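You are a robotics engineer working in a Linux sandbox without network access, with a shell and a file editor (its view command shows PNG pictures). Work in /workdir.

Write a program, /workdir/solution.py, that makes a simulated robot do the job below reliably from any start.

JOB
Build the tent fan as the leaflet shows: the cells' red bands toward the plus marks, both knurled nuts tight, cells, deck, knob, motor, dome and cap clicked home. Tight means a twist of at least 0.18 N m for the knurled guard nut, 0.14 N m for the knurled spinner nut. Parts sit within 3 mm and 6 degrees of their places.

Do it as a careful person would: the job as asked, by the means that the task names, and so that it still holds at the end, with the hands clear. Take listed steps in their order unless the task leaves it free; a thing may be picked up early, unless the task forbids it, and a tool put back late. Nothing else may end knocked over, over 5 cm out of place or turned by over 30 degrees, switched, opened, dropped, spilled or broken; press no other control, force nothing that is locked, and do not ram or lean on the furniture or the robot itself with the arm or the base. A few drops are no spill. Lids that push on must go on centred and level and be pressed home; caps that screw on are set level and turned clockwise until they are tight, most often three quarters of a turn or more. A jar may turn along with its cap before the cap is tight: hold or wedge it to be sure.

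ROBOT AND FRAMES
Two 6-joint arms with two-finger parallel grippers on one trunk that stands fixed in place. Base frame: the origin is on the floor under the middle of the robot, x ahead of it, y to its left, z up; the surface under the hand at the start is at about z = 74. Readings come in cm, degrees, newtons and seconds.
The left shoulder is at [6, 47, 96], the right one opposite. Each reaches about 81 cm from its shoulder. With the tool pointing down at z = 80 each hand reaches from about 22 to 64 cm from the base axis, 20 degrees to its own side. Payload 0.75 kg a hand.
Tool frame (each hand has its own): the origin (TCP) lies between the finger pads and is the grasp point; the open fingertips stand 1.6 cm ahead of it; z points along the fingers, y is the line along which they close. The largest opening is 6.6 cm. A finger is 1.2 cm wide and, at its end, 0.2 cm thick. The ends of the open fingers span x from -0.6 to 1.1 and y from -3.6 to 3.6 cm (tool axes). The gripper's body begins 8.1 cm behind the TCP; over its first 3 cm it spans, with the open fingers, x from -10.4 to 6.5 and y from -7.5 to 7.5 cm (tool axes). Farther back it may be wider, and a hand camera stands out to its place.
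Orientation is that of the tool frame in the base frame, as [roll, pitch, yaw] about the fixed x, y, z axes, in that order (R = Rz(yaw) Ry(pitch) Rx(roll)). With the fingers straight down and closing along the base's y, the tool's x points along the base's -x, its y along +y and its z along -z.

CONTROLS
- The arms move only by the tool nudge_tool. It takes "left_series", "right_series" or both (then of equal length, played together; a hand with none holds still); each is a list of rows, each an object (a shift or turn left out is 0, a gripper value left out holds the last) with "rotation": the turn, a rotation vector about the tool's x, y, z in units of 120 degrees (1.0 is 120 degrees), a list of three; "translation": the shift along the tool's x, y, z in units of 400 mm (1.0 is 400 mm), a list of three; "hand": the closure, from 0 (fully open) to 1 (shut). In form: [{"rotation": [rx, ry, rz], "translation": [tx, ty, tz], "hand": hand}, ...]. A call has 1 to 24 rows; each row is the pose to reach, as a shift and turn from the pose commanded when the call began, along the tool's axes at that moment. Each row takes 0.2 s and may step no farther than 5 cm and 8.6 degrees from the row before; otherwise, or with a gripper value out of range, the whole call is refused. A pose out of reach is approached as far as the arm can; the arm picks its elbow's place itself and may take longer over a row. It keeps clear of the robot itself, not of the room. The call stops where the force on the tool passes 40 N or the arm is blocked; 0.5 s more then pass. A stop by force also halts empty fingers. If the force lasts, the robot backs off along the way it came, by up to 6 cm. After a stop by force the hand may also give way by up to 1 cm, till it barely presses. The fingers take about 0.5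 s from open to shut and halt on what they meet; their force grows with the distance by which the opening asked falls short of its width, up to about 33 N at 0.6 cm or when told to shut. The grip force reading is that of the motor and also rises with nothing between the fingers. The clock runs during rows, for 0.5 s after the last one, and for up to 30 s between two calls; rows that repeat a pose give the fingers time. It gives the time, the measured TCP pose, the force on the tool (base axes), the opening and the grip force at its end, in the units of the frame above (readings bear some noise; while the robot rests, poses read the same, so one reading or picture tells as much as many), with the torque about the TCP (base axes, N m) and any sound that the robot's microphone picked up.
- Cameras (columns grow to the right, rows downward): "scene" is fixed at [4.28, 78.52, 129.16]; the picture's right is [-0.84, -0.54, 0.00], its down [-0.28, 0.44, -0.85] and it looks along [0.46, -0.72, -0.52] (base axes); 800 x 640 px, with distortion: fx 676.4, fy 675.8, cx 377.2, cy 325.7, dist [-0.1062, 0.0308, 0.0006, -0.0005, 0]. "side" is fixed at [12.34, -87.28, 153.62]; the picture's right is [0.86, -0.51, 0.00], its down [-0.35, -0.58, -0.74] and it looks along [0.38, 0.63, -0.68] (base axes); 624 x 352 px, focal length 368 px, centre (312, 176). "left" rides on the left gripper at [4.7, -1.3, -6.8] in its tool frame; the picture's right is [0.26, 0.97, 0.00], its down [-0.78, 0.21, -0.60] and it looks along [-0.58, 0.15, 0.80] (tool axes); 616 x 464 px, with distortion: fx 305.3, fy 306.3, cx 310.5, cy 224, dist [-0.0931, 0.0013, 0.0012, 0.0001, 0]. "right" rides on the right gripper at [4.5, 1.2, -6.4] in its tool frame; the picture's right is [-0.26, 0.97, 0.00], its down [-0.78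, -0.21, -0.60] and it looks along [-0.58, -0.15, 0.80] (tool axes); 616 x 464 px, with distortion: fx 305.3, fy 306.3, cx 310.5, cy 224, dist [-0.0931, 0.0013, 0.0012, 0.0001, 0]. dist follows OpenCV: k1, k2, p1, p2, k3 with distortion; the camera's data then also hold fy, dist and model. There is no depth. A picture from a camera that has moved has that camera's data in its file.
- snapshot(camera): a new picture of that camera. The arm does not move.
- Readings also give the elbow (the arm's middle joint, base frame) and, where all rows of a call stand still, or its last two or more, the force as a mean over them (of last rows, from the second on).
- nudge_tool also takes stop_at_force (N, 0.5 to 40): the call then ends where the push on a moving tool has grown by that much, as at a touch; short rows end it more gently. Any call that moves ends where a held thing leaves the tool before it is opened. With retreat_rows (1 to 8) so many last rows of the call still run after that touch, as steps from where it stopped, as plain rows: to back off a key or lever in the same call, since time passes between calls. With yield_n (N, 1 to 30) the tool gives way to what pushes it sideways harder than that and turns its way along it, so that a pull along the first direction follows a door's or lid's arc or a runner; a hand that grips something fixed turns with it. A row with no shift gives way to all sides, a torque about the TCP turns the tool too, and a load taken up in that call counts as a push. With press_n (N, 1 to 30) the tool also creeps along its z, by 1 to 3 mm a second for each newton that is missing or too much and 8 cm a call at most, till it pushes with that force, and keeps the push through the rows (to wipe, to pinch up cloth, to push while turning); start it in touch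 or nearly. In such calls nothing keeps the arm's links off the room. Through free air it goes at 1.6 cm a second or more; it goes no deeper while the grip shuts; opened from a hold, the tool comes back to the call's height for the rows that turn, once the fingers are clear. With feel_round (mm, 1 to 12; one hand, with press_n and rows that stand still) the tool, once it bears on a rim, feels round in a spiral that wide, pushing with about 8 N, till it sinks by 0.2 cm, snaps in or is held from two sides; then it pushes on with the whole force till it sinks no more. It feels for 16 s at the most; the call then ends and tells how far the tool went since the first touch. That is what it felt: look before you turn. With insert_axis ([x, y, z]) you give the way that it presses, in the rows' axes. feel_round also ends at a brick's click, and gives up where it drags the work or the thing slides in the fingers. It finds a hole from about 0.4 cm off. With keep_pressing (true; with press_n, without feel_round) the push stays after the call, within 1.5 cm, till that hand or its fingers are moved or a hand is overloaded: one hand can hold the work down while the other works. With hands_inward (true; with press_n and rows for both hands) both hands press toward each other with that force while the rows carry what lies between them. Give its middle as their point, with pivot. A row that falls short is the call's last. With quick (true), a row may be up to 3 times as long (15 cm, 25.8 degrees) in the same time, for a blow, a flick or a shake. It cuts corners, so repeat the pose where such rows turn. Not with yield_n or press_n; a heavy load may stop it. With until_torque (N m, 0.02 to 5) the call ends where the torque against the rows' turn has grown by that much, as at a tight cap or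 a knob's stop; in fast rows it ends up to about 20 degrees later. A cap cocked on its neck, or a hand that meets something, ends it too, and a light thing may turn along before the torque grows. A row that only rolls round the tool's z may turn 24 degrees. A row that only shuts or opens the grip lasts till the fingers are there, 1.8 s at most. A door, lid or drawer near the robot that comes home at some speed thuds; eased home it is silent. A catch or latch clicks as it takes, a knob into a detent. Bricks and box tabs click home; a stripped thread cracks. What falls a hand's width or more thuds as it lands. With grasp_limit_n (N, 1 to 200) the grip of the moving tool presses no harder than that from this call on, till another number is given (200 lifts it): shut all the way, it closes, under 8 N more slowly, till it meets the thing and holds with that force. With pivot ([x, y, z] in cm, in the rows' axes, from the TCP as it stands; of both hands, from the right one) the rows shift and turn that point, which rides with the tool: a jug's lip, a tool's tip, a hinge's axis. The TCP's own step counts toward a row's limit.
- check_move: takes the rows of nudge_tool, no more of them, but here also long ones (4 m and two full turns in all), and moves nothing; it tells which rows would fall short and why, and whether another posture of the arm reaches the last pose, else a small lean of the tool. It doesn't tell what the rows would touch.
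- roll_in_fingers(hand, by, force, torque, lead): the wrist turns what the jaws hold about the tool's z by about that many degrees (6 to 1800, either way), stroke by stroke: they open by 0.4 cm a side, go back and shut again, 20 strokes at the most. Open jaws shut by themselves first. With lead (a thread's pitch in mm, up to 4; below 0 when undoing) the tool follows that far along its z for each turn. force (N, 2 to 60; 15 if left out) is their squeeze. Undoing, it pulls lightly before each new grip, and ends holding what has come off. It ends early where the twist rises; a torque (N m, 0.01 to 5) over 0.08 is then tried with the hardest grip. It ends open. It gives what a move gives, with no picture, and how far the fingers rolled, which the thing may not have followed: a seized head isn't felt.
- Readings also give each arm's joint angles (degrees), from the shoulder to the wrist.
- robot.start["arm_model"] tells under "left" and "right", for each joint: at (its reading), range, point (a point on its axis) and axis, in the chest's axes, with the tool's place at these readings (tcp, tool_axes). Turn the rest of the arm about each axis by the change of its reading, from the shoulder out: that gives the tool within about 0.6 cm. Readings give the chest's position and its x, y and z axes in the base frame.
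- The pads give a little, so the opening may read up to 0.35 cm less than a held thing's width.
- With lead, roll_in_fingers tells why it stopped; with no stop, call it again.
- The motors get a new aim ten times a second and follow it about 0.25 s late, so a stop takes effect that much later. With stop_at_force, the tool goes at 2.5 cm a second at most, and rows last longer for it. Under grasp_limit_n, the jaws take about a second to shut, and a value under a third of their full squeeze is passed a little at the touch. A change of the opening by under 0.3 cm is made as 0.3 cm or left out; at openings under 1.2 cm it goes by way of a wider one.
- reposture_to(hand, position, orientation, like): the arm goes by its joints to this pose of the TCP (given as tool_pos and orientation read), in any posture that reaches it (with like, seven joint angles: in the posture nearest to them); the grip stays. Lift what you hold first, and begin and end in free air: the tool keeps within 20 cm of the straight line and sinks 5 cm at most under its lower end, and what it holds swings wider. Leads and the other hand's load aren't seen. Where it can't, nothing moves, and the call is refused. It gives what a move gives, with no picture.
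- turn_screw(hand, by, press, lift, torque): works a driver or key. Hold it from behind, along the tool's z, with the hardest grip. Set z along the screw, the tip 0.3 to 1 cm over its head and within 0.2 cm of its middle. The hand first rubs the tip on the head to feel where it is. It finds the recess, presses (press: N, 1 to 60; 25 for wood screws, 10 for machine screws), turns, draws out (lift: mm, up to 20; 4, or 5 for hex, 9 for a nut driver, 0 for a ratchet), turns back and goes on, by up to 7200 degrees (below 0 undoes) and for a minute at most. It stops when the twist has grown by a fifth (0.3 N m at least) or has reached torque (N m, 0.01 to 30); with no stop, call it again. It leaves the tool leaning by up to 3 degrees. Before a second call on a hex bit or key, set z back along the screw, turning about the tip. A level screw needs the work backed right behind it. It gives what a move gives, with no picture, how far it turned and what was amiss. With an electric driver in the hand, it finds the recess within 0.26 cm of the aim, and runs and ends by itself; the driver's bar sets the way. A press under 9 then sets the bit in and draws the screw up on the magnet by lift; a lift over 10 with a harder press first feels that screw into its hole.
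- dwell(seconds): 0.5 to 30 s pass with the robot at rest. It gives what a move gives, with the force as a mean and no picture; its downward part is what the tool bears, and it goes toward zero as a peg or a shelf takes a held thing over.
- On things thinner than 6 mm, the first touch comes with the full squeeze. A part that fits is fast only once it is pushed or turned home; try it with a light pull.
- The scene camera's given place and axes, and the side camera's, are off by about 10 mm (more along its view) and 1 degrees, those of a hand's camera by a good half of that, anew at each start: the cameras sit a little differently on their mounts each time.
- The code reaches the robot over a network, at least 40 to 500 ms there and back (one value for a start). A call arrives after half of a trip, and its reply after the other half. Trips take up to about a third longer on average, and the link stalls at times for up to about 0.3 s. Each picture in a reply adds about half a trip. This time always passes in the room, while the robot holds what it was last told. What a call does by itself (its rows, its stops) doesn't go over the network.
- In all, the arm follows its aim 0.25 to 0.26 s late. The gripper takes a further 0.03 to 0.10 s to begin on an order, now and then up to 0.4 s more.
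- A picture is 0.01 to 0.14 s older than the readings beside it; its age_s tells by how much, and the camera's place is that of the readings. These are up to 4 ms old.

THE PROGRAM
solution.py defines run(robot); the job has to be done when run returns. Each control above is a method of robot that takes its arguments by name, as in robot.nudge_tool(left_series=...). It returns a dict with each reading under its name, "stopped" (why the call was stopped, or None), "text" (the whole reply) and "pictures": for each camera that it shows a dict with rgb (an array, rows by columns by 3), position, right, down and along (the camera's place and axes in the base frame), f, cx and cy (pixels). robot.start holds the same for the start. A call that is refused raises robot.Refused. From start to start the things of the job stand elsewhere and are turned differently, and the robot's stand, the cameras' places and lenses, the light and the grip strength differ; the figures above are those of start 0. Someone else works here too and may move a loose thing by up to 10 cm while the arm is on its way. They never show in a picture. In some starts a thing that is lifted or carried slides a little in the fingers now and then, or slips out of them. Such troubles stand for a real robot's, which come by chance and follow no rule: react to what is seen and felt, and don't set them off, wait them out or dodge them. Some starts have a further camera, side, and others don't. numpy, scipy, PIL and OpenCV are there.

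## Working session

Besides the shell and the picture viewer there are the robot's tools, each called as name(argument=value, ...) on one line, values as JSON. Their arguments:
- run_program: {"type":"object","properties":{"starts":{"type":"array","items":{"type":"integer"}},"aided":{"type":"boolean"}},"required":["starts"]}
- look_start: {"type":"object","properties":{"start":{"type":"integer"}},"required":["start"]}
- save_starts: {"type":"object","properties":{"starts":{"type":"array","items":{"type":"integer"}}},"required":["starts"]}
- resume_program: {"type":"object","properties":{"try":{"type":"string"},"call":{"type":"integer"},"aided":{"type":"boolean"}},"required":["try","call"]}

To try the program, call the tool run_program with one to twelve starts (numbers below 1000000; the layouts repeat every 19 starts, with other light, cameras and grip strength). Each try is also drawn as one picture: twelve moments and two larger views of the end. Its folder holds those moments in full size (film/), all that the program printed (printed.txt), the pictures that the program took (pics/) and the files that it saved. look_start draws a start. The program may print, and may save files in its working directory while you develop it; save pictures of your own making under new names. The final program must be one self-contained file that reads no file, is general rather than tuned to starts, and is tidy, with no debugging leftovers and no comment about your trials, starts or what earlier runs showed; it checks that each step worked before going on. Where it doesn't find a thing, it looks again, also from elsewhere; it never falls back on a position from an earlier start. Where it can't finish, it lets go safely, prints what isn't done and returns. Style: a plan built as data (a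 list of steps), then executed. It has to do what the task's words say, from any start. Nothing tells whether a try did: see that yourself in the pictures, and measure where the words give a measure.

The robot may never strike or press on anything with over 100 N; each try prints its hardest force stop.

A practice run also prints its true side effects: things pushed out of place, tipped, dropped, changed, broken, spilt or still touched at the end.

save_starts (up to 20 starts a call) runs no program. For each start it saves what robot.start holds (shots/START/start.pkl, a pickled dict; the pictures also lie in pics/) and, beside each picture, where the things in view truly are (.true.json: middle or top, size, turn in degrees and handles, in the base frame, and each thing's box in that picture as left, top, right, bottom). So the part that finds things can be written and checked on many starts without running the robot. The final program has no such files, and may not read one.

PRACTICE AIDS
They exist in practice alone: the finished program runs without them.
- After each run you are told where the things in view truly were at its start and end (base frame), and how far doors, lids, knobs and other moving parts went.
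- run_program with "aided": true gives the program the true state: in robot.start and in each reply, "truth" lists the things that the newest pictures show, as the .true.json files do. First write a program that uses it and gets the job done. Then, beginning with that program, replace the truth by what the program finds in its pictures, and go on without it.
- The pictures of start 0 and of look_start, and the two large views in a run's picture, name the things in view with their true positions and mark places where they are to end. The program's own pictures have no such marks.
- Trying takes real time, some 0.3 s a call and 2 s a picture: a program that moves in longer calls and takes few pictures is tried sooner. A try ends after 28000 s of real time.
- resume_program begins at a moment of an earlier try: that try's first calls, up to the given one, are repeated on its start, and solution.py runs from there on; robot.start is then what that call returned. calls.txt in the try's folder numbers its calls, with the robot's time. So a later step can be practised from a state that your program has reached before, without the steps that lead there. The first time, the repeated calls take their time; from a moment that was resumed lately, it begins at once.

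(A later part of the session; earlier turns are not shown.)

```bash
cd /workdir && cat src/o_plan.py && cat src/g_motion.py
```

```text
# ---------------------------------------------------------------- the plan

Step = namedtuple("Step", "name action arguments", defaults=((),))
ATTEMPTS = 5


def fitting_of(name, *seat, **more):
    return Step(f"fit {name}", fit_part, (Seat(*seat, **more),))


def screwing_of(name, *seat, **more):
    return fitting_of(name, *seat, **more), Step(f"tighten {name}", tighten, (Seat(*seat, **more),))


PLAN = [
    Step("find the parts", survey),
    Step("choose where to build", choose_site),
    Step("bring the base there", place_base),
    *(fitting_of(f"cell {bay + 1}", "cell", pose((CELL_BAYS[bay], 1.88, 1.5)) @ turn(X, -90), 4.5, 1.2, 0.95, 0,
                 room=0.5, lean=lean, presses=["cell"]) for bay, lean in ((0, -0.2), (3, 0.2), (1, 0), (2, 0))),
    fitting_of("the speed board", "board", pose((1.2, -4.3, 1.15)), 4.0, 0.6, 0.25, 4, room=0.5, presses=["cell"]),
    fitting_of("the deck", "deck", pose(2.6 * Z), 4.8, 1.5, 0.32, 0, presses=["deck"]),
    fitting_of("the knob", "knob", pose((4.2, -4.3, 3.5)), 4.0, 0.85, 0.5, 0, presses=["knob", "deck"]),
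    fitting_of("the motor", "motor", pose(3.4 * Z), 4.0, 1.0, 0.5, 0, presses=["motor", "knob"]),
    fitting_of("the sleeve", "sleeve", pose(3.4 * Z), 10.0, 1.0, 0.5, 4, presses=["motor"]),
    fitting_of("the guard bowl", "bowl", pose(6.4 * Z), 7.0, 1.6, 0.6, 4),
    *screwing_of("the guard nut", "nut", pose(6.66 * Z), 6.8, 1.45, THREAD + 0.38, 4, twist=0.18),
    fitting_of("the propeller", "propeller", pose(8.35 * Z), 6.4, 3.35, 0.7, 4),
    *screwing_of("the spinner nut", "spinner", pose(10.75 * Z), 4.0, 0.95, THREAD + 0.25, 4, twist=0.14),
    fitting_of("the dome", "dome", pose(9.73 * Z), 4.5, 0.5, 0.35, 12, presses=["dome"], spare=1),
    fitting_of("the cap", "cap", pose(13.33 * Z), 3.7, 0.65, 0.4, 0, presses=["cap"], spare=1),
    Step("press everything home", press_home),
]


def free_fingers(hand):
    """Opens the fingers, unless they hold a load, and lifts them away from what they were at."""
    if hand.closure == 1 and not hand.load:
        hand.open_to(max(hand.width + 0.6, 1.6))
    if hand.local[2, 3] < TABLE + 19:
        hand.follow([raised(hand, hand.local, height) for height in (1.5, 3.0, 4.5)], 2.0)


def recover(bench):
    """Frees the hands after a trouble, and sets down what they still hold."""
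    for hand in bench.hands:
        hand.relax()
        if hand.load and not holds(bench, hand):
            hand.load.rest_on_table(bench.belief, hand.load.world(), ANYWHERE)
            hand.load = None
        free_fingers(hand)
        if hand.load:
            set_down(bench, hand)
    if bench.base.placed:
        locate(bench, bench.base)


def clear_hand(bench, hand):
    """Lowers what a hand still holds onto whatever is under it, lets go and draws back."""
    if hand.load:
        hand.land(shifted(hand.local, (TABLE - carry(hand.load.world(), hand.load.shape.points)[:, 2].min()) * Z))
        hand.load.rest_on_table(bench.belief, hand.load.world(), NUDGED)
        hand.load = None
    free_fingers(hand)
    bench.park(hand)


def attempt(name, action):
    """Tells whether an action ran to its end."""
    try:
        action()
    except (Trouble, ValueError) as trouble:
        print(f"{name}: {trouble}")
        return False
    return True


def carry_out(bench, step):
    for _ in range(ATTEMPTS):
        if attempt(step.name, lambda: step.action(bench, *step.arguments)):
            return True
        if not any(attempt("recover", lambda: recover(bench)) for _ in range(3)):
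            break
    return False


def execute(bench, plan):
    undone = list(plan)
    while undone and carry_out(bench, undone[0]):
        undone.pop(0)
    for hand in bench.hands:
        attempt("clear the hands", lambda: clear_hand(bench, hand))
    print("Not done: " + "; ".join(step.name for step in undone) if undone else "The fan is built.")


def run(robot):
    execute(Bench(robot), PLAN)


# ---------------------------------------------------------------- moving a hand

OPENING = 6.6
DESCENT = 0.25
TIPS = np.array([0.3, 0.0, 1.55])
# Degrees that each joint gives for a newton metre; the rolling joints bear no load in a push.
GIVE = np.array([0.0, 1 / 4.6, 1 / 3.95, 0.0, 1 / 2.0, 0.0])
DROOP = np.array([0.0, 0.35, 0.0, 0.0, 0.0, 0.0])


class Trouble(Exception):
    """Something did not go as planned."""


def reachable(q, spare=0.0):
    return ((q > USABLE[:, 0] + spare) & (q < USABLE[:, 1] - spare)).all()


def play(side, q):
    """How far friction lets each joint trail its command, either way (degrees)."""
    reach = norm((carry(forward(side, q), -11 * Z) - shoulder(side))[:2])
    return np.array([0.09, 0.06 + 0.016 * reach, 0.42, 0.2, 0.24, 0.13])


def between(side, start, end, pace):
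    """Joint angles from start (left out) to end, in steps that a row may take."""
    count = 1
    while True:
        path = [start + (end - start) * share for share in np.linspace(0, 1, count + 1)]
        tools = [forward(side, q) for q in path]
        longest = max(max(np.divide(gap(a, b), (pace, 1.8 * pace))) for a, b in zip(tools, tools[1:]))
        if longest <= 1:
            return path[1:]
        count = math.ceil(count * longest)


class Hand(Arm):
    """Moves one arm, taking up the play of its joints, and keeps the belief in step with its readings."""

    def __init__(self, robot, belief, side, sounds):
        super().__init__(belief, side)
        self.robot, self.sounds, self.closure, self.load, self.table_tone = robot, sounds, 0.0, None, None
        self.read(robot.start)
        self.lag = DROOP.copy()
        self.aim = self.q - self.lag
        self.mount = inv(forward(side, self.q)) @ Picture(robot.start["pictures"][side]).told
        self.camera.local = self.mount.copy()

    def read(self, reply):
        axes = Rotation.from_euler("xyz", reply[f"{self.side}_orientation"], degrees=True).as_matrix()
        self.moved_to(pose(reply[f"{self.side}_tool_pos"], axes))
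        self.width = reply[f"{self.side}_gripper_width"]
        self.force, self.twist = reply[f"{self.side}_ft_force"][2], reply[f"{self.side}_ft_torque"][2]

    def call(self, control, **arguments):
        try:
            reply = getattr(self.robot, control)(**arguments)
        except self.robot.Refused as refusal:
            raise Trouble(f"{control} was refused: {refusal}") from refusal
        for line in re.findall(r"^heard:.*", reply["text"], re.MULTILINE):
            self.sounds.update(re.findall(r"snap|pop", line))
        return reply

    def command(self, aims, **options):
        """Plays these joint commands as rows, and tells why they were stopped, if they were."""
        for first in range(0, len(aims), 20):
            origin, chunk = inv(forward(self.side, self.aim)), aims[first:first + 20]
            steps = [pose_step(origin @ forward(self.side, aim)) for aim in chunk]
            rows = [dict(translation=(step[:3] / 40).tolist(), rotation=(np.degrees(step[3:]) / 120).tolist(),
                         hand=self.closure) for step in steps]
            reply = self.call("nudge_tool", **{f"{self.side}_series": rows}, **options)
            self.read(reply)
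            self.aim = chunk[-1]
            if reply["stopped"] or np.abs(self.aim - self.q).max() > 12:
                self.aim, self.lag = self.q, DROOP.copy()
                return reply["stopped"] or "it fell short"
        return None

    def lag_after(self, start, goal):
        """How far the joints trail their commands once they have made this move."""
        return np.where(np.abs(goal - start) < 0.06, self.lag, DROOP - np.sign(goal - start) * play(self.side, goal))

    def aims_through(self, goals, pace):
        """Commands that make the readings pass through these joint angles."""
        aims, q = [self.aim], self.q
        for goal in goals:
            lag = self.lag_after(q, goal)
            if np.abs(lag - self.lag).max() > 0.8:
                aims += between(self.side, aims[-1], q - lag, 4.5)
            aims += between(self.side, aims[-1], goal - lag, pace)
            q, self.lag = goal, lag
        return aims[1:]

    def follow(self, goals, pace=4.0):
        """Goes through these joint angles in free air."""
        stopped = self.command(self.aims_through(goals, pace))
        if stopped:
            raise Trouble(f"the {self.side} arm was stopped: {stopped}")
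        self.aim = self.q - self.lag

    def line_to(self, tool):
        count = 1 + int(max(np.divide(gap(self.local, tool), (2.0, 6.0))))
        goals = [self.joints_for(blend(self.local, tool, (k + 1) / count)) for k in range(count)]
        if not all(reachable(q, -3) for q in goals):
            raise Trouble(f"the {self.side} arm cannot reach")
        return goals

    def go(self, tool, pace=2.0):
        self.follow(self.line_to(tool), pace)

    def land(self, tool):
        """A move that may end early, at a touch."""
        self.command(self.aims_through(self.line_to(tool), 2.0), stop_at_force=15)

    def creep(self, tool, point=TIPS):
        """A last small move of a point of the tool: the two joints with least friction take up its sideways error."""
        miss, light = carry(tool, point) - carry(self.local, point), [0, 4]
        goal = self.joints_for(shifted(self.local, miss[2] * Z))
        steps = self.local[:3, :3] @ (adjoint(pose(-point)) @ jacobian(self.side, self.q))[:3, light]
        goal[light] += np.linalg.lstsq(steps[:2], miss[:2], rcond=0.1)[0]
        self.follow([goal], 1.0)

    def descend(self, depth):
        """Comes down in short steps until the tool bears on something; the elbow is braced against that."""
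        top = self.local[2, 3]
        for gone in np.arange(1, depth / DESCENT + 1) * DESCENT:
            goal = self.joints_for(shifted(self.local, -DESCENT * Z))
            lag = self.lag_after(self.q, goal)
            lag[2] = -0.8 * play(self.side, self.q)[2]
            aim, self.lag = self.aim + goal - self.q + self.lag - lag, lag
            if self.command([aim] * 2) or self.local[2, 3] > top - gone + 0.3:
                break

    def push(self, tool, force=0.0):
        """Makes for a pose that may be blocked, and bears straight down there with so many newtons."""
        goal = self.joints_for(tool)
        torque = -force * tool[2, :3] @ jacobian(self.side, goal)[:3] / math.radians(1) / 100
        aim = goal - self.lag + GIVE * torque
        return self.command(between(self.side, self.aim, aim, 0.4) + [aim])

    def relax(self):
        """Brings the command to where the joints are, so that nothing makes them drift."""
        self.lag = DROOP.copy()
        self.command([self.q - self.lag] * 2)

    def roll(self, degrees, step, about=(0, 0, 0), **options):
        """Turns about the tool's z through this point, on top of whatever push there is."""
        start, count = forward(self.side, self.aim) @ pose(about), math.ceil(abs(degrees) / step)
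        return self.command([inverse(self.side, start @ turn(Z, degrees * (k + 1) / count) @ inv(pose(about)))
                             for k in range(count)], **options)

    def open_to(self, width):
        self.closure = float(np.clip(1 - width / OPENING, 0, 1))
        self.command([self.aim] * 2)

    def shut(self, force):
        self.closure = 1.0
        self.command([self.aim] * 3, grasp_limit_n=force)

    def snapshot(self):
        picture = Picture(self.call("snapshot", camera=self.side)["pictures"][self.side], self.table_tone)
        self.table_tone, self.fingers.shape = picture.table_tone, finger_shape(self.width)
        self.moved_to(picture.told @ inv(self.mount))
        return picture
```

```bash
cd /workdir && cat src/a_geom.py src/b_mesh.py src/c_parts.py
```

```text
import math
import re
from collections import Counter, namedtuple
from functools import cached_property
from itertools import product

import cv2
import numpy as np
from scipy.linalg import block_diag
from scipy.ndimage import maximum_filter1d
from scipy.spatial import cKDTree
from scipy.spatial.transform import Rotation

# ---------------------------------------------------------------- geometry
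# Lengths are in cm. A pose is a 4 x 4 matrix; a step is (shift, rotation vector).

X, Y, Z = np.eye(3)
inv, norm = np.linalg.inv, np.linalg.norm


def unit(v):
    return np.asarray(v, float) / norm(v)


def spin(vector):
    return cv2.Rodrigues(np.asarray(vector, float))[0]


def spin_vector(matrix):
    return Rotation.from_matrix(matrix[:3, :3]).as_rotvec()


def pose(place=(0, 0, 0), axes=None, yaw=0.0):
    out = np.eye(4)
    out[:3, :3] = spin(Z * math.radians(yaw)) @ (np.eye(3) if axes is None else axes)
    out[:3, 3] = place
    return out


def turn(axis, degrees):
    return pose(axes=spin(unit(axis) * math.radians(degrees)))


def step_pose(step):
    return pose(step[:3], spin(step[3:6]))


def pose_step(frame):
    return np.concatenate([frame[:3, 3], spin_vector(frame)])


def adjoint(frame):
    """Turns a step in the frame's own axes into the same step in its parent's axes."""
    out = np.zeros((6, 6))
    out[:3, :3] = out[3:, 3:] = frame[:3, :3]
    out[:3, 3:] = np.cross(frame[:3, 3], frame[:3, :3].T).T
    return out


def shifted(frame, by):
    return pose(by) @ frame


def carry(frame, points):
    return np.asarray(points, float) @ frame[:3, :3].T + frame[:3, 3]


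def yaw_of(vector):
    return math.degrees(math.atan2(vector[1], vector[0]))


def wrap(degrees, period=360.0):
    return (degrees + period / 2) % period - period / 2


def angle(a, b):
    return math.degrees(math.atan2(norm(np.cross(a, b)), np.dot(a, b)))


def aligning(a, b):
    """The smallest rotation that takes direction a to direction b."""
    axis = np.cross(a, b)
    return spin(axis / max(norm(axis), 1e-12) * math.radians(angle(a, b)))


def gap(a, b):
    """Distance and angle (degrees) between two poses."""
    step = pose_step(inv(a) @ b)
    return norm(step[:3]), math.degrees(norm(step[3:]))


def blend(a, b, share):
    return a @ step_pose(pose_step(inv(a) @ b) * share)


# ---------------------------------------------------------------- meshes

# Each paint's brightness, red against blue and green against both (logarithms, relative to the
# table's), then how far each of the three may stray.
COLOURS = {
    "table": (0.0, 0.0, 0.0, 0.45, 0.1, 0.07), "green": (-0.42, 0.25, 0.125, 0.45, 0.09, 0.075),
    "black": (-0.5, 0.21, -0.02, 0.65, 0.09, 0.06), "finger": (-0.95, 0.2, -0.01, 0.8, 0.1, 0.07),
    "cream": (0.53, 0.31, 0.0, 0.35, 0.085, 0.06), "white": (0.58, 0.22, -0.01, 0.4, 0.08, 0.06),
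    "orange": (0.0, 0.9, 0.02, 0.45, 0.3, 0.12), "blue": (-0.2, -0.62, 0.15, 0.45, 0.3, 0.14),
    "red": (-0.25, 0.72, -0.25, 0.45, 0.27, 0.17), "grey": (0.24, 0.19, -0.02, 0.45, 0.08, 0.06),
    "board": (-0.27, 0.12, 0.2, 0.4, 0.11, 0.11), "steel": (0.1, 0.13, -0.01, 0.9, 0.15, 0.06),
    "hole": (-0.8, 0.05, 0.0, 0.8, 0.15, 0.08),
}
PAINT = {name: index for index, name in enumerate(COLOURS)}


class Shape:
    """A mesh of flat quadrangles with the edges by which it is tracked."""

    def __init__(self):
        self.points, self.faces, self.paints, self.edges = [], [], [], []

    def solid(self, points, faces, paints, tracked=True):
        first, first_face, open_edges = len(self.points), len(self.faces), {}
        self.points += [tuple(p) for p in points]
        for index, face in enumerate(faces):
            face = [first + corner for corner in face]
            self.faces.append(face + face[-1:] * (4 - len(face)))
            self.paints.append(PAINT[paints if isinstance(paints, str) else paints[index]])
            for a, b in zip(face, face[1:] + face[:1]) if tracked else ():
                if (b, a) in open_edges:
                    self.edges.append((a, b, first_face + index, open_edges.pop((b, a))))
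                else:
                    open_edges[a, b] = first_face + index
        return self

    def loft(self, loops, paints, tracked=True, closed=False):
        """Joins anticlockwise loops that run up the outside; the ends are capped or joined."""
        size, count = len(loops[0]), len(loops)
        paints = [paints] * (count + 1) if isinstance(paints, str) else paints
        points, faces, colours = list(np.concatenate(loops)), [], []
        for level in range(count if closed else count - 1):
            low, high = level * size, (level + 1) % count * size
            faces += [(low + k, low + (k + 1) % size, high + (k + 1) % size, high + k) for k in range(size)]
            colours += [paints[level]] * size
        for level, order in () if closed else ((0, -1), (count - 1, 1)):
            points.append(np.mean(loops[level], axis=0))
            faces += [(len(points) - 1, level * size + k, level * size + (k + 1) % size)[::order]
                      for k in range(size)]
            colours += [paints[min(level, count - 2)]] * size
        return self.solid(points, faces, colours, tracked)

    def lathe(self, profile, paints, at=(0, 0), sides=32, **how):
        angles = np.arange(sides) * 2 * math.pi / sides
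        ring = np.stack([np.cos(angles), np.sin(angles), 0 * angles], 1) * (1 + (math.pi / sides) ** 2 / 3)
        return self.loft([ring * r + (*at, z) for r, z in profile], paints, **how)

    def square(self, profile, paints, corner=0.0, **how):
        """Like lathe, for a square section with cut corners."""
        def loop(r, z):
            c = max(corner - (profile[0][0] - r) * 0.6, 0.01) if corner else 0
            quarter = [(r, r - c, z), (r - c, r, z)] if corner else [(r, r, z)]
            return np.concatenate([carry(turn(Z, 90 * k), quarter) for k in range(4)])
        return self.loft([loop(r, z) for r, z in profile], paints, **how)

    def spokes(self, path, thickness, paint):
        """Twenty wires along a path of (radius, height)."""
        path = np.array([(r, 0, z) for r, z in path])
        loops = [[point + thickness * (math.cos(a) * Y + math.sin(a) * np.cross(unit(ahead), Y))
                  for a in np.radians(range(0, 360, 60))] for point, ahead in zip(path, np.gradient(path, axis=0))]
        for yaw in range(0, 360, 18):
            self.loft([carry(turn(Z, yaw), loop) for loop in loops], paint)
        return self

    def box(self, xs, ys, zs, paint, tracked=True):
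        points = [(x, y, z) for z in zs for y in ys for x in xs]
        faces = [(0, 2, 3, 1), (4, 5, 7, 6), (0, 1, 5, 4), (2, 6, 7, 3), (0, 4, 6, 2), (1, 3, 7, 5)]
        return self.solid(points, faces, paint, tracked)

    def done(self):
        self.points, self.faces = np.array(self.points, float), np.array(self.faces)
        self.paints, self.edges = np.array(self.paints), np.array(self.edges, int).reshape(-1, 4)
        corners = self.points[self.faces]
        normals = np.cross(corners[:, 2] - corners[:, 0], corners[:, 3] - corners[:, 1])
        self.normals = normals / np.maximum(norm(normals, axis=1, keepdims=True), 1e-12)
        one, other = self.edges[:, 2], self.edges[:, 3]
        convex = ((corners[other].mean(1) - corners[one].mean(1)) * self.normals[one]).sum(1) < 0
        self.sharp = (convex & ((self.normals[one] * self.normals[other]).sum(1) < 0.6)
                      | (self.paints[one] != self.paints[other]))
        self.middle = (self.points.min(0) + self.points.max(0)) / 2
        self.radius = norm(self.points - self.middle, axis=1).max()
        return self

    @cached_property
    def cloud(self):
        """Points all over the surface, about half a centimetre apart."""
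        points = []
        for a, b, c, d in self.points[self.faces]:
            u, v = (np.linspace(0, 1, 2 + int(max(norm(one), norm(other)) / 0.4))
                    for one, other in ((b - a, c - d), (d - a, c - b)))
            near, far = a + u[:, None] * (b - a), d + u[:, None] * (c - d)
            points.append((near + v[:, None, None] * (far - near)).reshape(-1, 3))
        points = np.concatenate(points)
        points = points[np.argsort(-norm(points - self.middle, axis=1))]
        return points[np.unique(np.floor(points / 0.5), axis=0, return_index=True)[1]]

    def facing(self, frame):
        """Which faces show to an eye at the origin of the frame in which the shape has this pose."""
        eye = inv(frame)[:3, 3]
        return ((eye - self.points[self.faces[:, 0]]) * self.normals).sum(1) > 0


def cast(rays, bodies):
    """Depth, paint, normal and body index met by rays from the origin; bodies are (shape, pose)."""
    count = len(rays)
    depth, paint = np.full(count, 1e3), np.zeros(count, int)
    normal, owner = np.zeros((count, 3)), np.full(count, -1)
    rays, headings = rays.astype(np.float32), rays / norm(rays, axis=1, keepdims=True)
    for index, (shape, frame) in enumerate(bodies):
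        near = np.flatnonzero(norm(np.cross(headings, carry(frame, shape.middle)), axis=1) < shape.radius)
        if not len(near):
            continue
        shown = np.flatnonzero(shape.facing(frame))
        corners = carry(frame, shape.points)[shape.faces[shown]]
        sides = np.cross(np.roll(corners, -1, 1), corners).astype(np.float32)
        ray, face = np.nonzero(np.logical_and.reduce([rays[near] @ sides[:, k].T >= 0 for k in range(4)]))
        ray = near[ray]
        normals = shape.normals[shown[face]] @ frame[:3, :3].T
        far = (corners[face, 0] * normals).sum(1) / np.minimum((rays[ray] * normals).sum(1), -1e-9)
        order = np.argsort(-far)
        order = order[(far[order] > 0) & (far[order] < depth[ray[order]])]
        hit = ray[order]
        depth[hit], paint[hit] = far[order], shape.paints[shown[face[order]]]
        normal[hit], owner[hit] = normals[order], index
    return depth, paint, normal, owner



# ---------------------------------------------------------------- the parts
# Each part's frame has its origin in the middle of its underside, z up as it sits in the fan.

CELL_BAYS = (-4.2, -1.4, 1.4, 4.2)
PLUG = 1.29
PEGS = ((-2.0, -4.3), (2.4, -4.3))


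def base_shape():
    rim = [(6.345 + 0.155 * math.cos(a), 2.845 + 0.155 * math.sin(a)) for a in np.radians(range(0, 181, 45))]
    shape = Shape().square([(6.5, 0.45), *rim, (6.19, 0.5)], "green", corner=0.25)
    for ys, mark in (((5.33, 6.08), "red"), ((-2.07, -1.58), "black")):
        shape.box((-5.55, 5.55), ys, (0.5, 1.8), "green")
        for x in CELL_BAYS:
            shape.box((x - 0.645, x + 0.645), ys, (1.8, 1.81), mark)
    for x in (0.0, 4.6):
        shape.box((x - 0.15, x + 0.15), (-5.4, -3.2), (0.5, 1.15), "green")
    for peg in PEGS:
        shape.lathe([(0.335, 0.5), (0.335, 1.15)], "green", at=peg, sides=12)
    return shape


def cell_shape():
    profile = [(0.75, -3.25), (0.9, -3.1), (0.9, 1.65), (0.9, 2.65), (0.9, 3.1), (0.75, 3.25)]
    return Shape().lathe(profile, ["blue", "blue", "red", "blue", "blue"], sides=24)


def board_shape():
    shape = Shape().box((-4, 4), (-1.3, 1.3), (0, 0.16), "board")
    shape.box((-1.8, -0.25), (-0.67, 0.67), (0.16, 1.03), "black")
    shape.box((2.42, 3.58), (-0.58, 0.58), (0.16, 0.82), "steel")
    return shape.lathe([(0.28, 0.82), (0.28, 3.2)], "steel", at=(3, 0), sides=12)


def deck_shape():
    shape = Shape().square([(6.07, 0), (6.07, 0.5), (6.5, 0.5), (6.5, 0.8)], "black")
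    shape.lathe([(2.4, 0.8), (2.4, 1.8)], "black")
    shape.lathe([(0.55, 0.8), (0.55, 0.81)], "hole", at=(4.2, -4.3), sides=16)
    return shape.box((-1.356, 1.356), (-1.356, 1.356), (1.8, 1.81), "finger")


def motor_shape():
    profile = [(1.63, 1), (1.63, 3), (1.1, 3), (1.1, 4.4), (0.8, 4.7), (0.6, 4.7), (0.6, 4.95), (0.3, 4.95),
               (0.3, 8.1), (0.17, 8.3)]
    shape = Shape().square([(PLUG, 0), (PLUG, 1)], "black")
    return shape.lathe(profile, ["steel"] * 2 + ["black"] * 3 + ["steel"] * 4, sides=24)


def ring(outer, inner, low, high, paint, shape=None, sides=32, bevel=0.0):
    bore = [(inner + bevel, high), (inner, high - bevel), (inner, low + bevel), (inner + bevel, low)]
    profile = [(outer, low), (outer, high)] + (bore if bevel else bore[1:3])
    return (shape or Shape()).lathe(profile, paint, closed=True, sides=sides)


def bowl_shape():
    shape = ring(3.13, 1.17, 0, 0.26, "cream", ring(7.55, 7.24, 1.17, 3.8, "cream", sides=64))
    return shape.spokes([(3.1, 0.12), (6.43, 0.37), (7.27, 1.17)], 0.15, "cream")


def propeller_shape():
    shape = ring(1.51, 0.33, 0, 2.44, "orange")
    stations = ((1.5, -24, 24), (3.05, -21, 31), (4.83, -15.7, 35.4), (6.02, -8.6, 35.2), (6.71, 3.8, 26.6))
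    for yaw in range(0, 360, 72):
        shape.loft([np.array([carry(turn(Z, yaw + side), (r, 0, z))
                              for side, z in ((low, 0.33), (high, 1.33), (high, 1.36), (low, 0.36))])
                    for r, low, high in stations], "orange")
    return shape


def dome_shape():
    profile = [(7.9, 0), (7.9, 0.97), (7.2, 0.97), (7.2, 0.6), (7.6, 0.6), (7.6, 0)]
    shape = Shape().lathe(profile, "green", closed=True, sides=64)
    shape.lathe([(2.4, 3.0), (2.4, 4.2), (1.58, 4.2), (1.58, 3.5)], "green")
    return shape.spokes([(2.4, 3.12), (6.38, 2.54), (7.42, 0.97)], 0.133, "green")


SHAPES = {name: shape.done() for name, shape in dict(
    base=base_shape(), deck=deck_shape(), bowl=bowl_shape(), dome=dome_shape(), propeller=propeller_shape(),
    cell=cell_shape(), board=board_shape(), motor=motor_shape(),
    sleeve=ring(2.92, 2.39, 0, 2.87, "white", bevel=0.1),
    cap=Shape().lathe([(1.5, 0), (1.5, 0.65), (2.1, 0.65), (2.1, 1.24), (0.8, 1.4)], "cream"),
    nut=ring(2.09, 1.12, 0, 1.17, "black", bevel=0.05),
    spinner=Shape().lathe([(1.295, 0), (1.295, 1.17), (0.8, 1.5), (0.3, 1.6)], "grey"),
    knob=Shape().lathe([(1.1, 0), (1.1, 1.27), (0.95, 1.4)], "orange")).items()}


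def finger_shape(width):
    """The two fingers in the tool's frame; only their straight front halves are tracked."""
    front = [[(1.91, 0.62, -3.7), (1.9, 2.49, -3.7), (-2.0, 2.39, -3.7), (-2.01, 0.52, -3.7)],
             [(0.872, 0, 1.536), (0.842, 0.19, 1.566), (-0.137, 0.19, 1.527), (-0.137, 0, 1.527)]]
    back = [[(ahead, inner, z), (ahead, outer, z), (behind, outer, z), (behind, inner - 0.13, z)]
            for ahead, behind, inner, outer, z in (
                (1.8, -3.2, 1.0, 3.2, -8), (1.85, -2.6, 0.92, 2.9, -5.95), (2.5, -2.5, 0.9, 2.8, -5.55),
                (2.8, -2.35, 0.85, 2.6, -5.0), (2.55, -2.15, 0.78, 2.4, -4.45), (2.0, -1.9, 0.68, 2.2, -3.7))]
    shape = Shape()
    for sign in (1, -1):
        for loops in (front, back):
            shape.loft([((np.array(loop) + Y * width / 2) * (1, sign, 1))[::sign] for loop in loops],
                       "finger", tracked=loops is front)
    return shape.done()
```

```bash
cd /workdir && cat src/i_sight.py src/l_bench.py src/k_grasps.py
```

```text
# ---------------------------------------------------------------- following the parts in pictures

GOOD_FIT = 0.5
SURE_FIT = 0.7
NUDGED = spread_of((0.3, 0.3, 0.01), (0.05, 0.05, 3.0))
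SLID = spread_of(0.2, 3.0)
ROUGHLY = spread_of((0.3, 0.3, 0.5), (1.5, 1.5, 5.0))
ANYWHERE = spread_of((3.0, 3.0, 0.02), (0.05, 0.05, 10.0))
# The turn about its own axis after which a part looks the same, and the ways that it can rest on the table.
PERIOD = dict(base=360, board=360, deck=360, motor=90, propeller=72, bowl=18, dome=18)
PLUG_TURNS = np.arange(-45, 45, 3)
MOTOR_LYING = pose((-2.0, 0, 1.63)) @ turn(Y, 90)
RESTS = dict(cell=[pose(0.9 * Z) @ turn(X, -90)],
             motor=[MOTOR_LYING, pose(X) @ turn(Y, 15.5) @ pose(-X) @ MOTOR_LYING, pose()])


def lying(frame):
    return abs(frame[2, 2]) < 0.5


class Part(Body):
    """A part that lies on the table (no parent), is in a hand, or sits in the base."""

    def __init__(self, kind):
        super().__init__(np.eye(4), None, SHAPES[kind])
        self.kind, self.period, self.rests = kind, PERIOD.get(kind, 5), RESTS.get(kind, [pose()])
        self.known, self.placed, self.seat, self.quality = False, False, None, 0.0

    def carrier(self):
        """The part that this one moves with."""
        return self.parent if isinstance(self.parent, Part) else self

    def middle(self):
        return carry(self.world(), self.shape.middle)

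    def twins(self, frame):
        return [frame @ turn(Z, yaw) for yaw in range(0, 360, self.period)]

    def twin_of(self, frame):
        """Of the poses that look like this one, the nearest to the part's own."""
        return max(self.twins(frame), key=lambda twin: np.trace(self.world()[:3, :3].T @ twin[:3, :3]))

    def rest_on_table(self, belief, frame, spread):
        """Takes the part to rest on the table, in the way that is most like this pose."""
        rest = min(self.rests, key=lambda rest: abs(rest[2, 2] - frame[2, 2]))
        axes = aligning(frame[:3, 2], about_z(yaw_of(frame[:3, 2]) - yaw_of(rest[:3, 2])) @ rest[:3, 2]) @ frame[:3, :3]
        place = carry(frame, self.shape.middle) - axes @ self.shape.middle
        belief.reset(self, pose((*place[:2], TABLE + rest[2, 3]), axes), None, spread)
        if lying(rest):
            belief.spread[self.slot, self.slot] += spread_of(0.03, (1.0, 1.0, 8.0))
        self.known, self.seat = True, None


def evidence(fit, spread):
    """Log likelihood of a fit, for a body known within this spread."""
    mixing = np.eye(6) + fit.stiffness @ spread
    return 0.5 * (fit.pull @ spread @ np.linalg.solve(mixing, fit.pull) - np.linalg.slogdet(mixing)[1])


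class View:
    """One picture of a hand's camera; the fingers and the known parts in it correct the belief."""

    def __init__(self, hand, parts):
        self.hand, self.belief, self.parts = hand, hand.belief, parts
        self.picture, self.q, self.fits = hand.snapshot(), hand.q, {}
        self.track(hand.fingers)
        for part in sorted(parts, key=lambda part: (part is not hand.load, -part.shape.radius)):
            if part.known and self.in_field(part):
                self.track(part)

    def in_field(self, part):
        middle = carry(inv(self.hand.camera.world()), part.middle())
        return middle[2] > 3 and norm(middle) < 55 and angle(middle, Z) < 60 and self.picture.inside(
            self.picture.project(middle), -0.5 * part.shape.radius * self.picture.focal[0] / middle[2])

    def others(self, body):
        back = inv(self.hand.camera.world())
        bodies = [self.hand.fingers] + [part for part in self.parts if part.known]
        return [(other.shape, back @ other.world()) for other in bodies if other is not body]

    def fit(self, shape, frame, spread, others):
        return fit_edges(self.picture, others, shape, frame, spread, self.hand.camera.world()[2, :3])

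    def track(self, body, leeway=1.0, found=None):
        """Fits a body where it is expected or was found; if it seems to have been moved, its old place is given up."""
        frame, slopes = self.belief.relative(body, self.hand.camera)
        still = moved = slopes @ self.belief.spread @ slopes.T + MODEL_NOISE
        if body is not self.hand.fingers:
            carrier = body.carrier()
            shift = self.belief.in_own_axes(carrier, leeway ** 2 * (SLID if carrier.parent else NUDGED))
            moved = still + slopes[:, carrier.slot] @ shift @ slopes[:, carrier.slot].T
        start, spread = (frame, moved) if found is None else (found, spread_of(0.15, 1.5))
        fit = self.fit(body.shape, start, spread, self.others(body))
        vague = body is not self.hand.fingers and np.trace(spread[:3, :3]) > 1.0
        if vague and (fit.share < SURE_FIT or fit.count < 40):
            fit = fit._replace(share=0.0)
        self.fits[body] = fit
        if fit.share > GOOD_FIT:
            fit = fit._replace(pull=fit.pull + fit.stiffness @ pose_step(inv(frame) @ start))
            if evidence(fit, moved) > evidence(fit, still) + 6:
                self.belief.spread[carrier.slot, carrier.slot] += shift
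            self.belief.fuse(slopes, MODEL_NOISE, fit.stiffness, fit.pull)
        return fit.share > GOOD_FIT

    def shows(self, part, share=GOOD_FIT):
        return part in self.fits and self.fits[part].share > share

    def edges_of(self, part):
        """How many points on the edges of a part and of those fitted to it should show, and how many do."""
        fits = [self.fits[other] for other in self.parts if other.carrier() is part and other in self.fits]
        return sum(fit.count for fit in fits), sum(fit.count * fit.share for fit in fits)

    def has(self, part, share=GOOD_FIT):
        expected, found = self.edges_of(part)
        return found > share * expected

    def edges_after(self, part, shift):
        """How many points on a part's edges would show past the fingers and their load after a shift of the hand."""
        camera = self.hand.camera.world()
        bodies = [(part.shape, inv(camera) @ shifted(part.world(), -shift))]
        bodies += [(body.shape, inv(camera) @ body.world()) for body in (self.hand.fingers, self.hand.load)]
        return Outline(self.picture, bodies, 0, camera[2, :3], 0).count

    def plug_shares(self, motor):
        """For each turn of the motor from how it is thought to be, the share of its plug's edges that show so."""
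        camera, others, shares = self.hand.camera.world(), self.others(motor), []
        for yaw in PLUG_TURNS:
            frame = inv(camera) @ motor.world() @ turn(Z, yaw)
            outline = Outline(self.picture, [(motor.shape, frame), *others], 0, camera[2, :3], 3, spacing=2.0)
            on_plug = np.isclose(np.abs(outline.points[:, :2]).max(1), PLUG) & (outline.points[:, 2] < 1.01)
            shares.append(outline.pull(frame, 1.0)[1][on_plug].sum() / (on_plug.sum() + 10))
        return np.array(shares)

    def search(self, kinds):
        """Looks all over the picture for loose parts of these kinds, the large ones first."""
        camera = self.hand.camera.world()
        fingers = [(self.hand.fingers.shape, inv(camera) @ self.hand.local)]
        ground = Ground(self.picture, camera, fingers)
        for kind in sorted(kinds, key=lambda kind: -SHAPES[kind].radius):
            loose = [part for part in self.parts if part.kind == kind and part.parent is None]
            taken = [part for part in self.parts
                     if part.parent is None and part.kind != kind and self.shows(part, SURE_FIT)]
            for quality, seen in self.finds(ground, loose, fingers) if loose else ():
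                frame = self.hand.camera.world() @ seen
                middle = carry(frame, SHAPES[kind].middle)
                if loose and all(norm((middle - part.middle())[:2]) > max(0.7 * part.shape.radius, 1.6) for part in taken):
                    part = min(loose, key=lambda part: self.doubt(part, frame))
                    if self.doubt(part, frame) < 14 or quality > part.quality and not self.shows(part, SURE_FIT):
                        self.adopt(part, frame)
                        part.quality = quality
                        taken.append(loose.pop(loose.index(part)))

    def marker(self, part):
        """The base is told by its deck, once that is on."""
        return next((other for other in self.parts if other.parent is part and other.kind == "deck"), part)

    def finds(self, ground, loose, fingers):
        """The quality and the pose in the camera's frame of each good fit of a kind of part, the best first."""
        part, marker, found = loose[0], self.marker(loose[0]), []
        members = {other: inv(part.world()) @ other.world() for other in self.parts if part in (other, other.parent)}
        for rest in part.rests:
            pattern = pattern_of([(member.shape, rest @ place) for member, place in members.items()])
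            span = 360 if lying(rest) else part.period
            for frame, score in ground.candidates(pattern, np.arange(0, span, np.clip(span / 6, 5, 12)), 3 + len(loose)):
                seen = {member: ground.back @ frame @ rest @ place for member, place in members.items()}
                turning = adjoint(pose(axes=(frame @ rest @ members[marker])[:3, :3].T))
                fit = self.fit(marker.shape, seen.pop(marker), turning @ ROUGHLY @ turning.T,
                               fingers + [(member.shape, place) for member, place in seen.items()])
                if fit.share > SURE_FIT and fit.count >= 12:
                    found.append((fit.share + score, fit.frame @ inv(members[marker])))
        return sorted(found, key=lambda find: -find[0])

    def doubt(self, part, frame):
        """How unlikely it is that a find is this part."""
        if not part.known:
            return 9.0
        distance = norm((carry(frame, part.shape.middle) - part.middle())[:2])
        if distance > 2 and self.shows(part, SURE_FIT):
            return math.inf
        crossing = angle(frame[:3, 2], part.world()[:3, 2])
        return distance + min(crossing, 180 - crossing, 20) / 4

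    def adopt(self, part, frame):
        marker, frame = self.marker(part), part.twin_of(frame)
        distance, degrees = gap(part.world(), frame)
        if not part.known or degrees > 11:
            part.rest_on_table(self.belief, frame, ANYWHERE)
        elif distance < 1.0 and self.shows(marker, SURE_FIT):
            return
        self.track(marker, 20.0, inv(self.hand.camera.world()) @ frame @ inv(part.world()) @ marker.world())

    def ground(self):
        """The table as this picture shows it, by what is known now."""
        camera = self.hand.tool_at(self.q) @ self.hand.camera.local
        bodies = [(part.shape, inv(camera) @ part.world()) for part in self.parts if part.known]
        return Ground(self.picture, camera, bodies + [(self.hand.fingers.shape, inv(self.hand.camera.local))])


# ---------------------------------------------------------------- the bench: hands, parts and looking for them

KINDS = ("base", "cell", "cell", "cell", "cell", "board", "deck", "knob", "motor", "sleeve", "bowl", "nut",
         "propeller", "spinner", "dome", "cap")
# The parts that click home, each with the fingers' opening and the height over its origin at which to press on it.
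CLICKING = dict(cell=(0, 0.9), deck=(3.5, 1.8), knob=(0, 1.4), motor=(2.55, 3.0), dome=(3.7, 4.2), cap=(0, 1.4))
# Places on the left arm's side at which it looks, round by round; the right arm's are their mirror images.
SURVEY = (((38, 12), (57, 10), (60, 40), (38, 44)), ((48, 56), (32, 28), (50, 26), (66, 22), (48, -3), (32, -2)))


class Bench:
    """All that is known of the work."""

    def __init__(self, robot):
        self.belief, self.sounds = Belief(), Counter()
        self.hands = [Hand(robot, self.belief, side, self.sounds) for side in SIDE]
        self.parts = [self.belief.add(Part(kind), np.zeros((6, 6))) for kind in KINDS]
        self.base, self.table, self.builder, self.site = self.parts[0], None, None, None

    def loose(self, kind=None):
        return [part for part in self.parts if part.parent is None and kind in (None, part.kind)]

    def open_catches(self):
        """How many catches are open: one snaps for each clicking part that goes home, and pops when it lets go."""
        fitted = [part for part in self.parts if part.seat and part.kind in CLICKING]
        return max(len(fitted) + self.sounds["pop"] - self.sounds["snap"], 0)

    def points(self, *left_out):
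        """What a hand must keep clear of."""
        clouds = [carry(part.world(), part.shape.cloud) for part in self.parts
                  if part.known and part not in left_out and part.parent not in self.hands]
        return np.concatenate([self.table.wall if self.table else np.zeros((0, 3)), *clouds])

    def park(self, hand):
        home = pose(shoulder(hand.side) + (20, 0, 6), DOWN)
        if gap(hand.local, home)[0] > 4:
            travel(hand, hand.joints_for(home), self.points())

    def travel(self, hand, goal):
        for other in self.hands:
            if other is not hand:
                self.park(other)
        travel(hand, goal, self.points())

    def look(self, hand, kinds=()):
        """Takes a view, and searches it for these kinds of part and for those that are not where they were."""
        for part in self.parts:
            if part.seat and part.kind in ("bowl", "propeller", "dome"):
                self.belief.loosen(part, spread_of(0.01, (0.05, 0.05, 3.0)))
        view = View(hand, self.parts)
        gone = {part.kind for part in self.loose() if view.edges_of(part)[0] > 25 and not view.has(part)}
        if gone or kinds:
            view.search(gone | set(kinds))
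        return view

    def look_at(self, hand, target, distance, kinds=(), roll=None):
        """Views a place from as straight above as the arm allows, in the part of the picture that the fingers leave."""
        line, points = hand.mount[:3, :3] @ unit((0, -0.2, 1)), self.points()
        facing, wanted = about_z(yaw_of(target - shoulder(hand.side))), hand.q.copy()
        wanted[5], options = wanted[5] if roll is None else roll, []
        for out, aside, yaw in product((-15, 0, 15, 25, 35), range(-24, 25, 12), range(-165, 166, 15)):
            axes = facing @ about_y(-out) @ spin(X * math.radians(aside)) @ about_z(yaw) @ DOWN
            q = hand.joints_for(pose(target - axes @ (line * distance + hand.mount[:3, 3]), axes))
            if reachable(q, 5):
                options.append((q, max(angle(axes @ line, -Z), 8) + 0.05 * np.abs(q - wanted).sum()
                                + (0 if roll is None else 0.2 * abs(q[5] - roll))))
        q, _ = cheapest(options, lambda q: math.inf if hand_room(hand.tool_at(q), OPENING, points) < 2 else 0)
        if q is None:
            return None
        if not hand.load and hand.closure:
            hand.open_to(OPENING)
        self.travel(hand, q)
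        return self.look(hand, kinds)

    def nearer_hand(self, place):
        """The builder if it reaches the place well, or else the hand whose shoulder is nearer."""
        return min(self.hands, key=lambda hand: max(reach_to(hand, place), 55) - (hand is self.builder))


def reach_to(hand, places):
    return norm(np.asarray(places)[..., :2] - shoulder(hand.side)[:2], axis=-1)


def survey(bench):
    """Looks over the table until every part is found; the first round also maps the table."""
    for targets in SURVEY:
        views = []
        for hand, (x, y) in product(bench.hands, targets):
            missing = {part.kind for part in bench.parts if not part.known}
            if missing or not bench.table:
                views.append(bench.look_at(hand, np.array((x, -SIDE[hand.side] * y, TABLE)), 33,
                                           missing if bench.table else set(KINDS)))
        bench.table = bench.table or Table([view.ground() for view in views if view])
    missing = [part.kind for part in bench.parts if not part.known]
    if missing:
        raise Trouble("found no " + ", no ".join(missing))


def locate(bench, part):
    """Makes sure of where a loose part is and how it is turned; failing that, looks for it elsewhere."""
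    for distance, roll in ((25, None), (36, None), (28, 90), (28, -90), (None, None), (25, None)):
        if distance is None:
            part.known = False
            survey(bench)
            continue
        hand = bench.nearer_hand(part.middle())
        view = bench.look_at(hand, part.middle(), distance, {part.kind}, roll)
        if view and part.known and view.has(part, SURE_FIT):
            return
    raise Trouble(f"the {part.kind} does not show")


# ---------------------------------------------------------------- choosing grasps

# width and force: between the fingers; height: of the fingertips on the upright part; middle: where on
# its axis a lying part is taken; places: x, y and the yaw at which the fingers close along y.
Grip = namedtuple("Grip", "width force height middle places")
ACROSS = [(0, 0, yaw) for yaw in range(0, 180, 15)]
WALLS = [(*carry(turn(Z, yaw), (along, -6.345, 0))[:2], yaw) for yaw in (0, 90, 270) for along in (-4.4, -2.2, 0, 2.2, 4.4)]
RIM = [(*carry(turn(Z, yaw), (0, -7.4, 0))[:2], yaw) for yaw in range(0, 360, 15)]
GRIPS = dict(
    base=Grip(0.31, 200, 1.6, None, WALLS), cell=Grip(1.8, 25, 0.0, 0.0, ACROSS),
    board=Grip(1.34, 25, 0.42, None, [(-1.02, 0, 0)]), deck=Grip(4.8, 200, 0.95, None, ACROSS),
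    knob=Grip(2.2, 25, 0.25, 0.7, ACROSS), motor=Grip(3.3, 200, 1.4, 2.1, ACROSS),
    sleeve=Grip(5.74, 15, 1.2, 1.4, ACROSS), bowl=Grip(0.31, 200, 2.3, None, RIM),
    nut=Grip(4.14, 25, 0.2, 0.6, ACROSS), propeller=Grip(3.0, 25, 1.45, None, ACROSS),
    spinner=Grip(2.56, 25, 0.2, 0.7, ACROSS), dome=Grip(4.8, 200, 3.35, None, ACROSS),
    cap=Grip(4.2, 25, 0.83, 0.95, ACROSS))
MARGIN = 0.55
# How far a grasp of a lying part may lean sideways, and how far the fingertips then reach past its axis.
LEANS = ((0, 0.45), (12, 0.45), (24, 0.45), (31, 0.38), (38, 0.3))
# A cell that lies across the way to it at the end of the reach is taken askew; the shutting fingers turn it.
SKEWS = (0, -25, 25, -45, 45, -55, 55)


def swivel(part, tool):
    """How far a lying part turns as the fingers shut on it."""
    axis = part.world()[:3, 2]
    return wrap(yaw_of(np.cross(tool[:3, 1], Z)) - yaw_of(axis), 180) if lying(part.world()) else 0.0


def gripped(part, tool):
    """The pose of a part once the fingers have shut on it."""
    return pose(part.middle()) @ turn(Z, swivel(part, tool)) @ pose(-part.middle()) @ part.world()


def open_width(part, skew=0.0):
    skew = math.radians(abs(skew))
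    return min((GRIPS[part.kind].width + 1.5 * math.sin(skew)) / math.cos(skew) + 2 * MARGIN, OPENING)


def grasps_of(part, pitches, skews=(0,)):
    """Poses of the tool for taking a part where it is, each with a cost for its lean and its lever."""
    grip, frame = GRIPS[part.kind], part.world()
    if lying(frame):
        middle, yaw = carry(frame, Z * grip.middle), yaw_of(frame[:3, 2])
        holds = [(pose(middle, DOWN, yaw + flip + skew) @ turn(X, sign * roll) @ pose(depth * Z), (roll + abs(skew)) / 5)
                 for flip, skew, sign in product((0, 180), skews, (1, -1)) for roll, depth in LEANS if roll or sign > 0]
    else:
        holds = [(frame @ pose((x, y, grip.height), DOWN, yaw + flip), math.hypot(x, y) / 1.5)
                 for x, y, yaw in grip.places for flip in (0, 180)]
    return [(hold @ pose(-0.55 * abs(math.sin(math.radians(pitch))) * Z) @ turn(Y, pitch) @ pose(-TIPS),
             cost + abs(pitch) / 10 + (grip.width < 1) * (pitch / 10) ** 2) for hold, cost in holds for pitch in pitches]


def posture_cost(hand, tool):
    """How awkward a pose is for the arm."""
    q = hand.joints_for(tool)
    if not reachable(q, 2):
        return math.inf
    stretch = (q[1] > 62) * (q[1] - 37) + max(45 - q[2], 0) / 10
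    return stretch + max(30 - q[4], 0) / 10 + (q[3] / 70) ** 2 + (q[5] / 120) ** 2


def room_cost(tool, width, points):
    """How near the hand comes to other things at a pose and as it backs off from there."""
    room = min(hand_room(tool @ pose(-back * Z), width, points) for back in (0, 1.5, 4))
    tips = carry(tool, [TIPS + (x, y * (width / 2 + 0.2), 0) for x in (-0.5, 0.5) for y in (-1, 1)])
    scraping = max(TABLE + 0.05 - tips[:, 2].min(), 0)
    return math.inf if room < 0.05 or scraping > 0.5 else 8 * max(0.8 - room, 0) + 12 * scraping


def cheapest(options, extra_cost):
    """The option with the least sum of its own cost and the extra one; options are (thing, cost)."""
    best = None, math.inf
    for thing, cost in sorted(options, key=lambda option: option[1]):
        if cost >= best[1]:
            break
        cost += extra_cost(thing)
        if cost < best[1]:
            best = thing, cost
    return best
```

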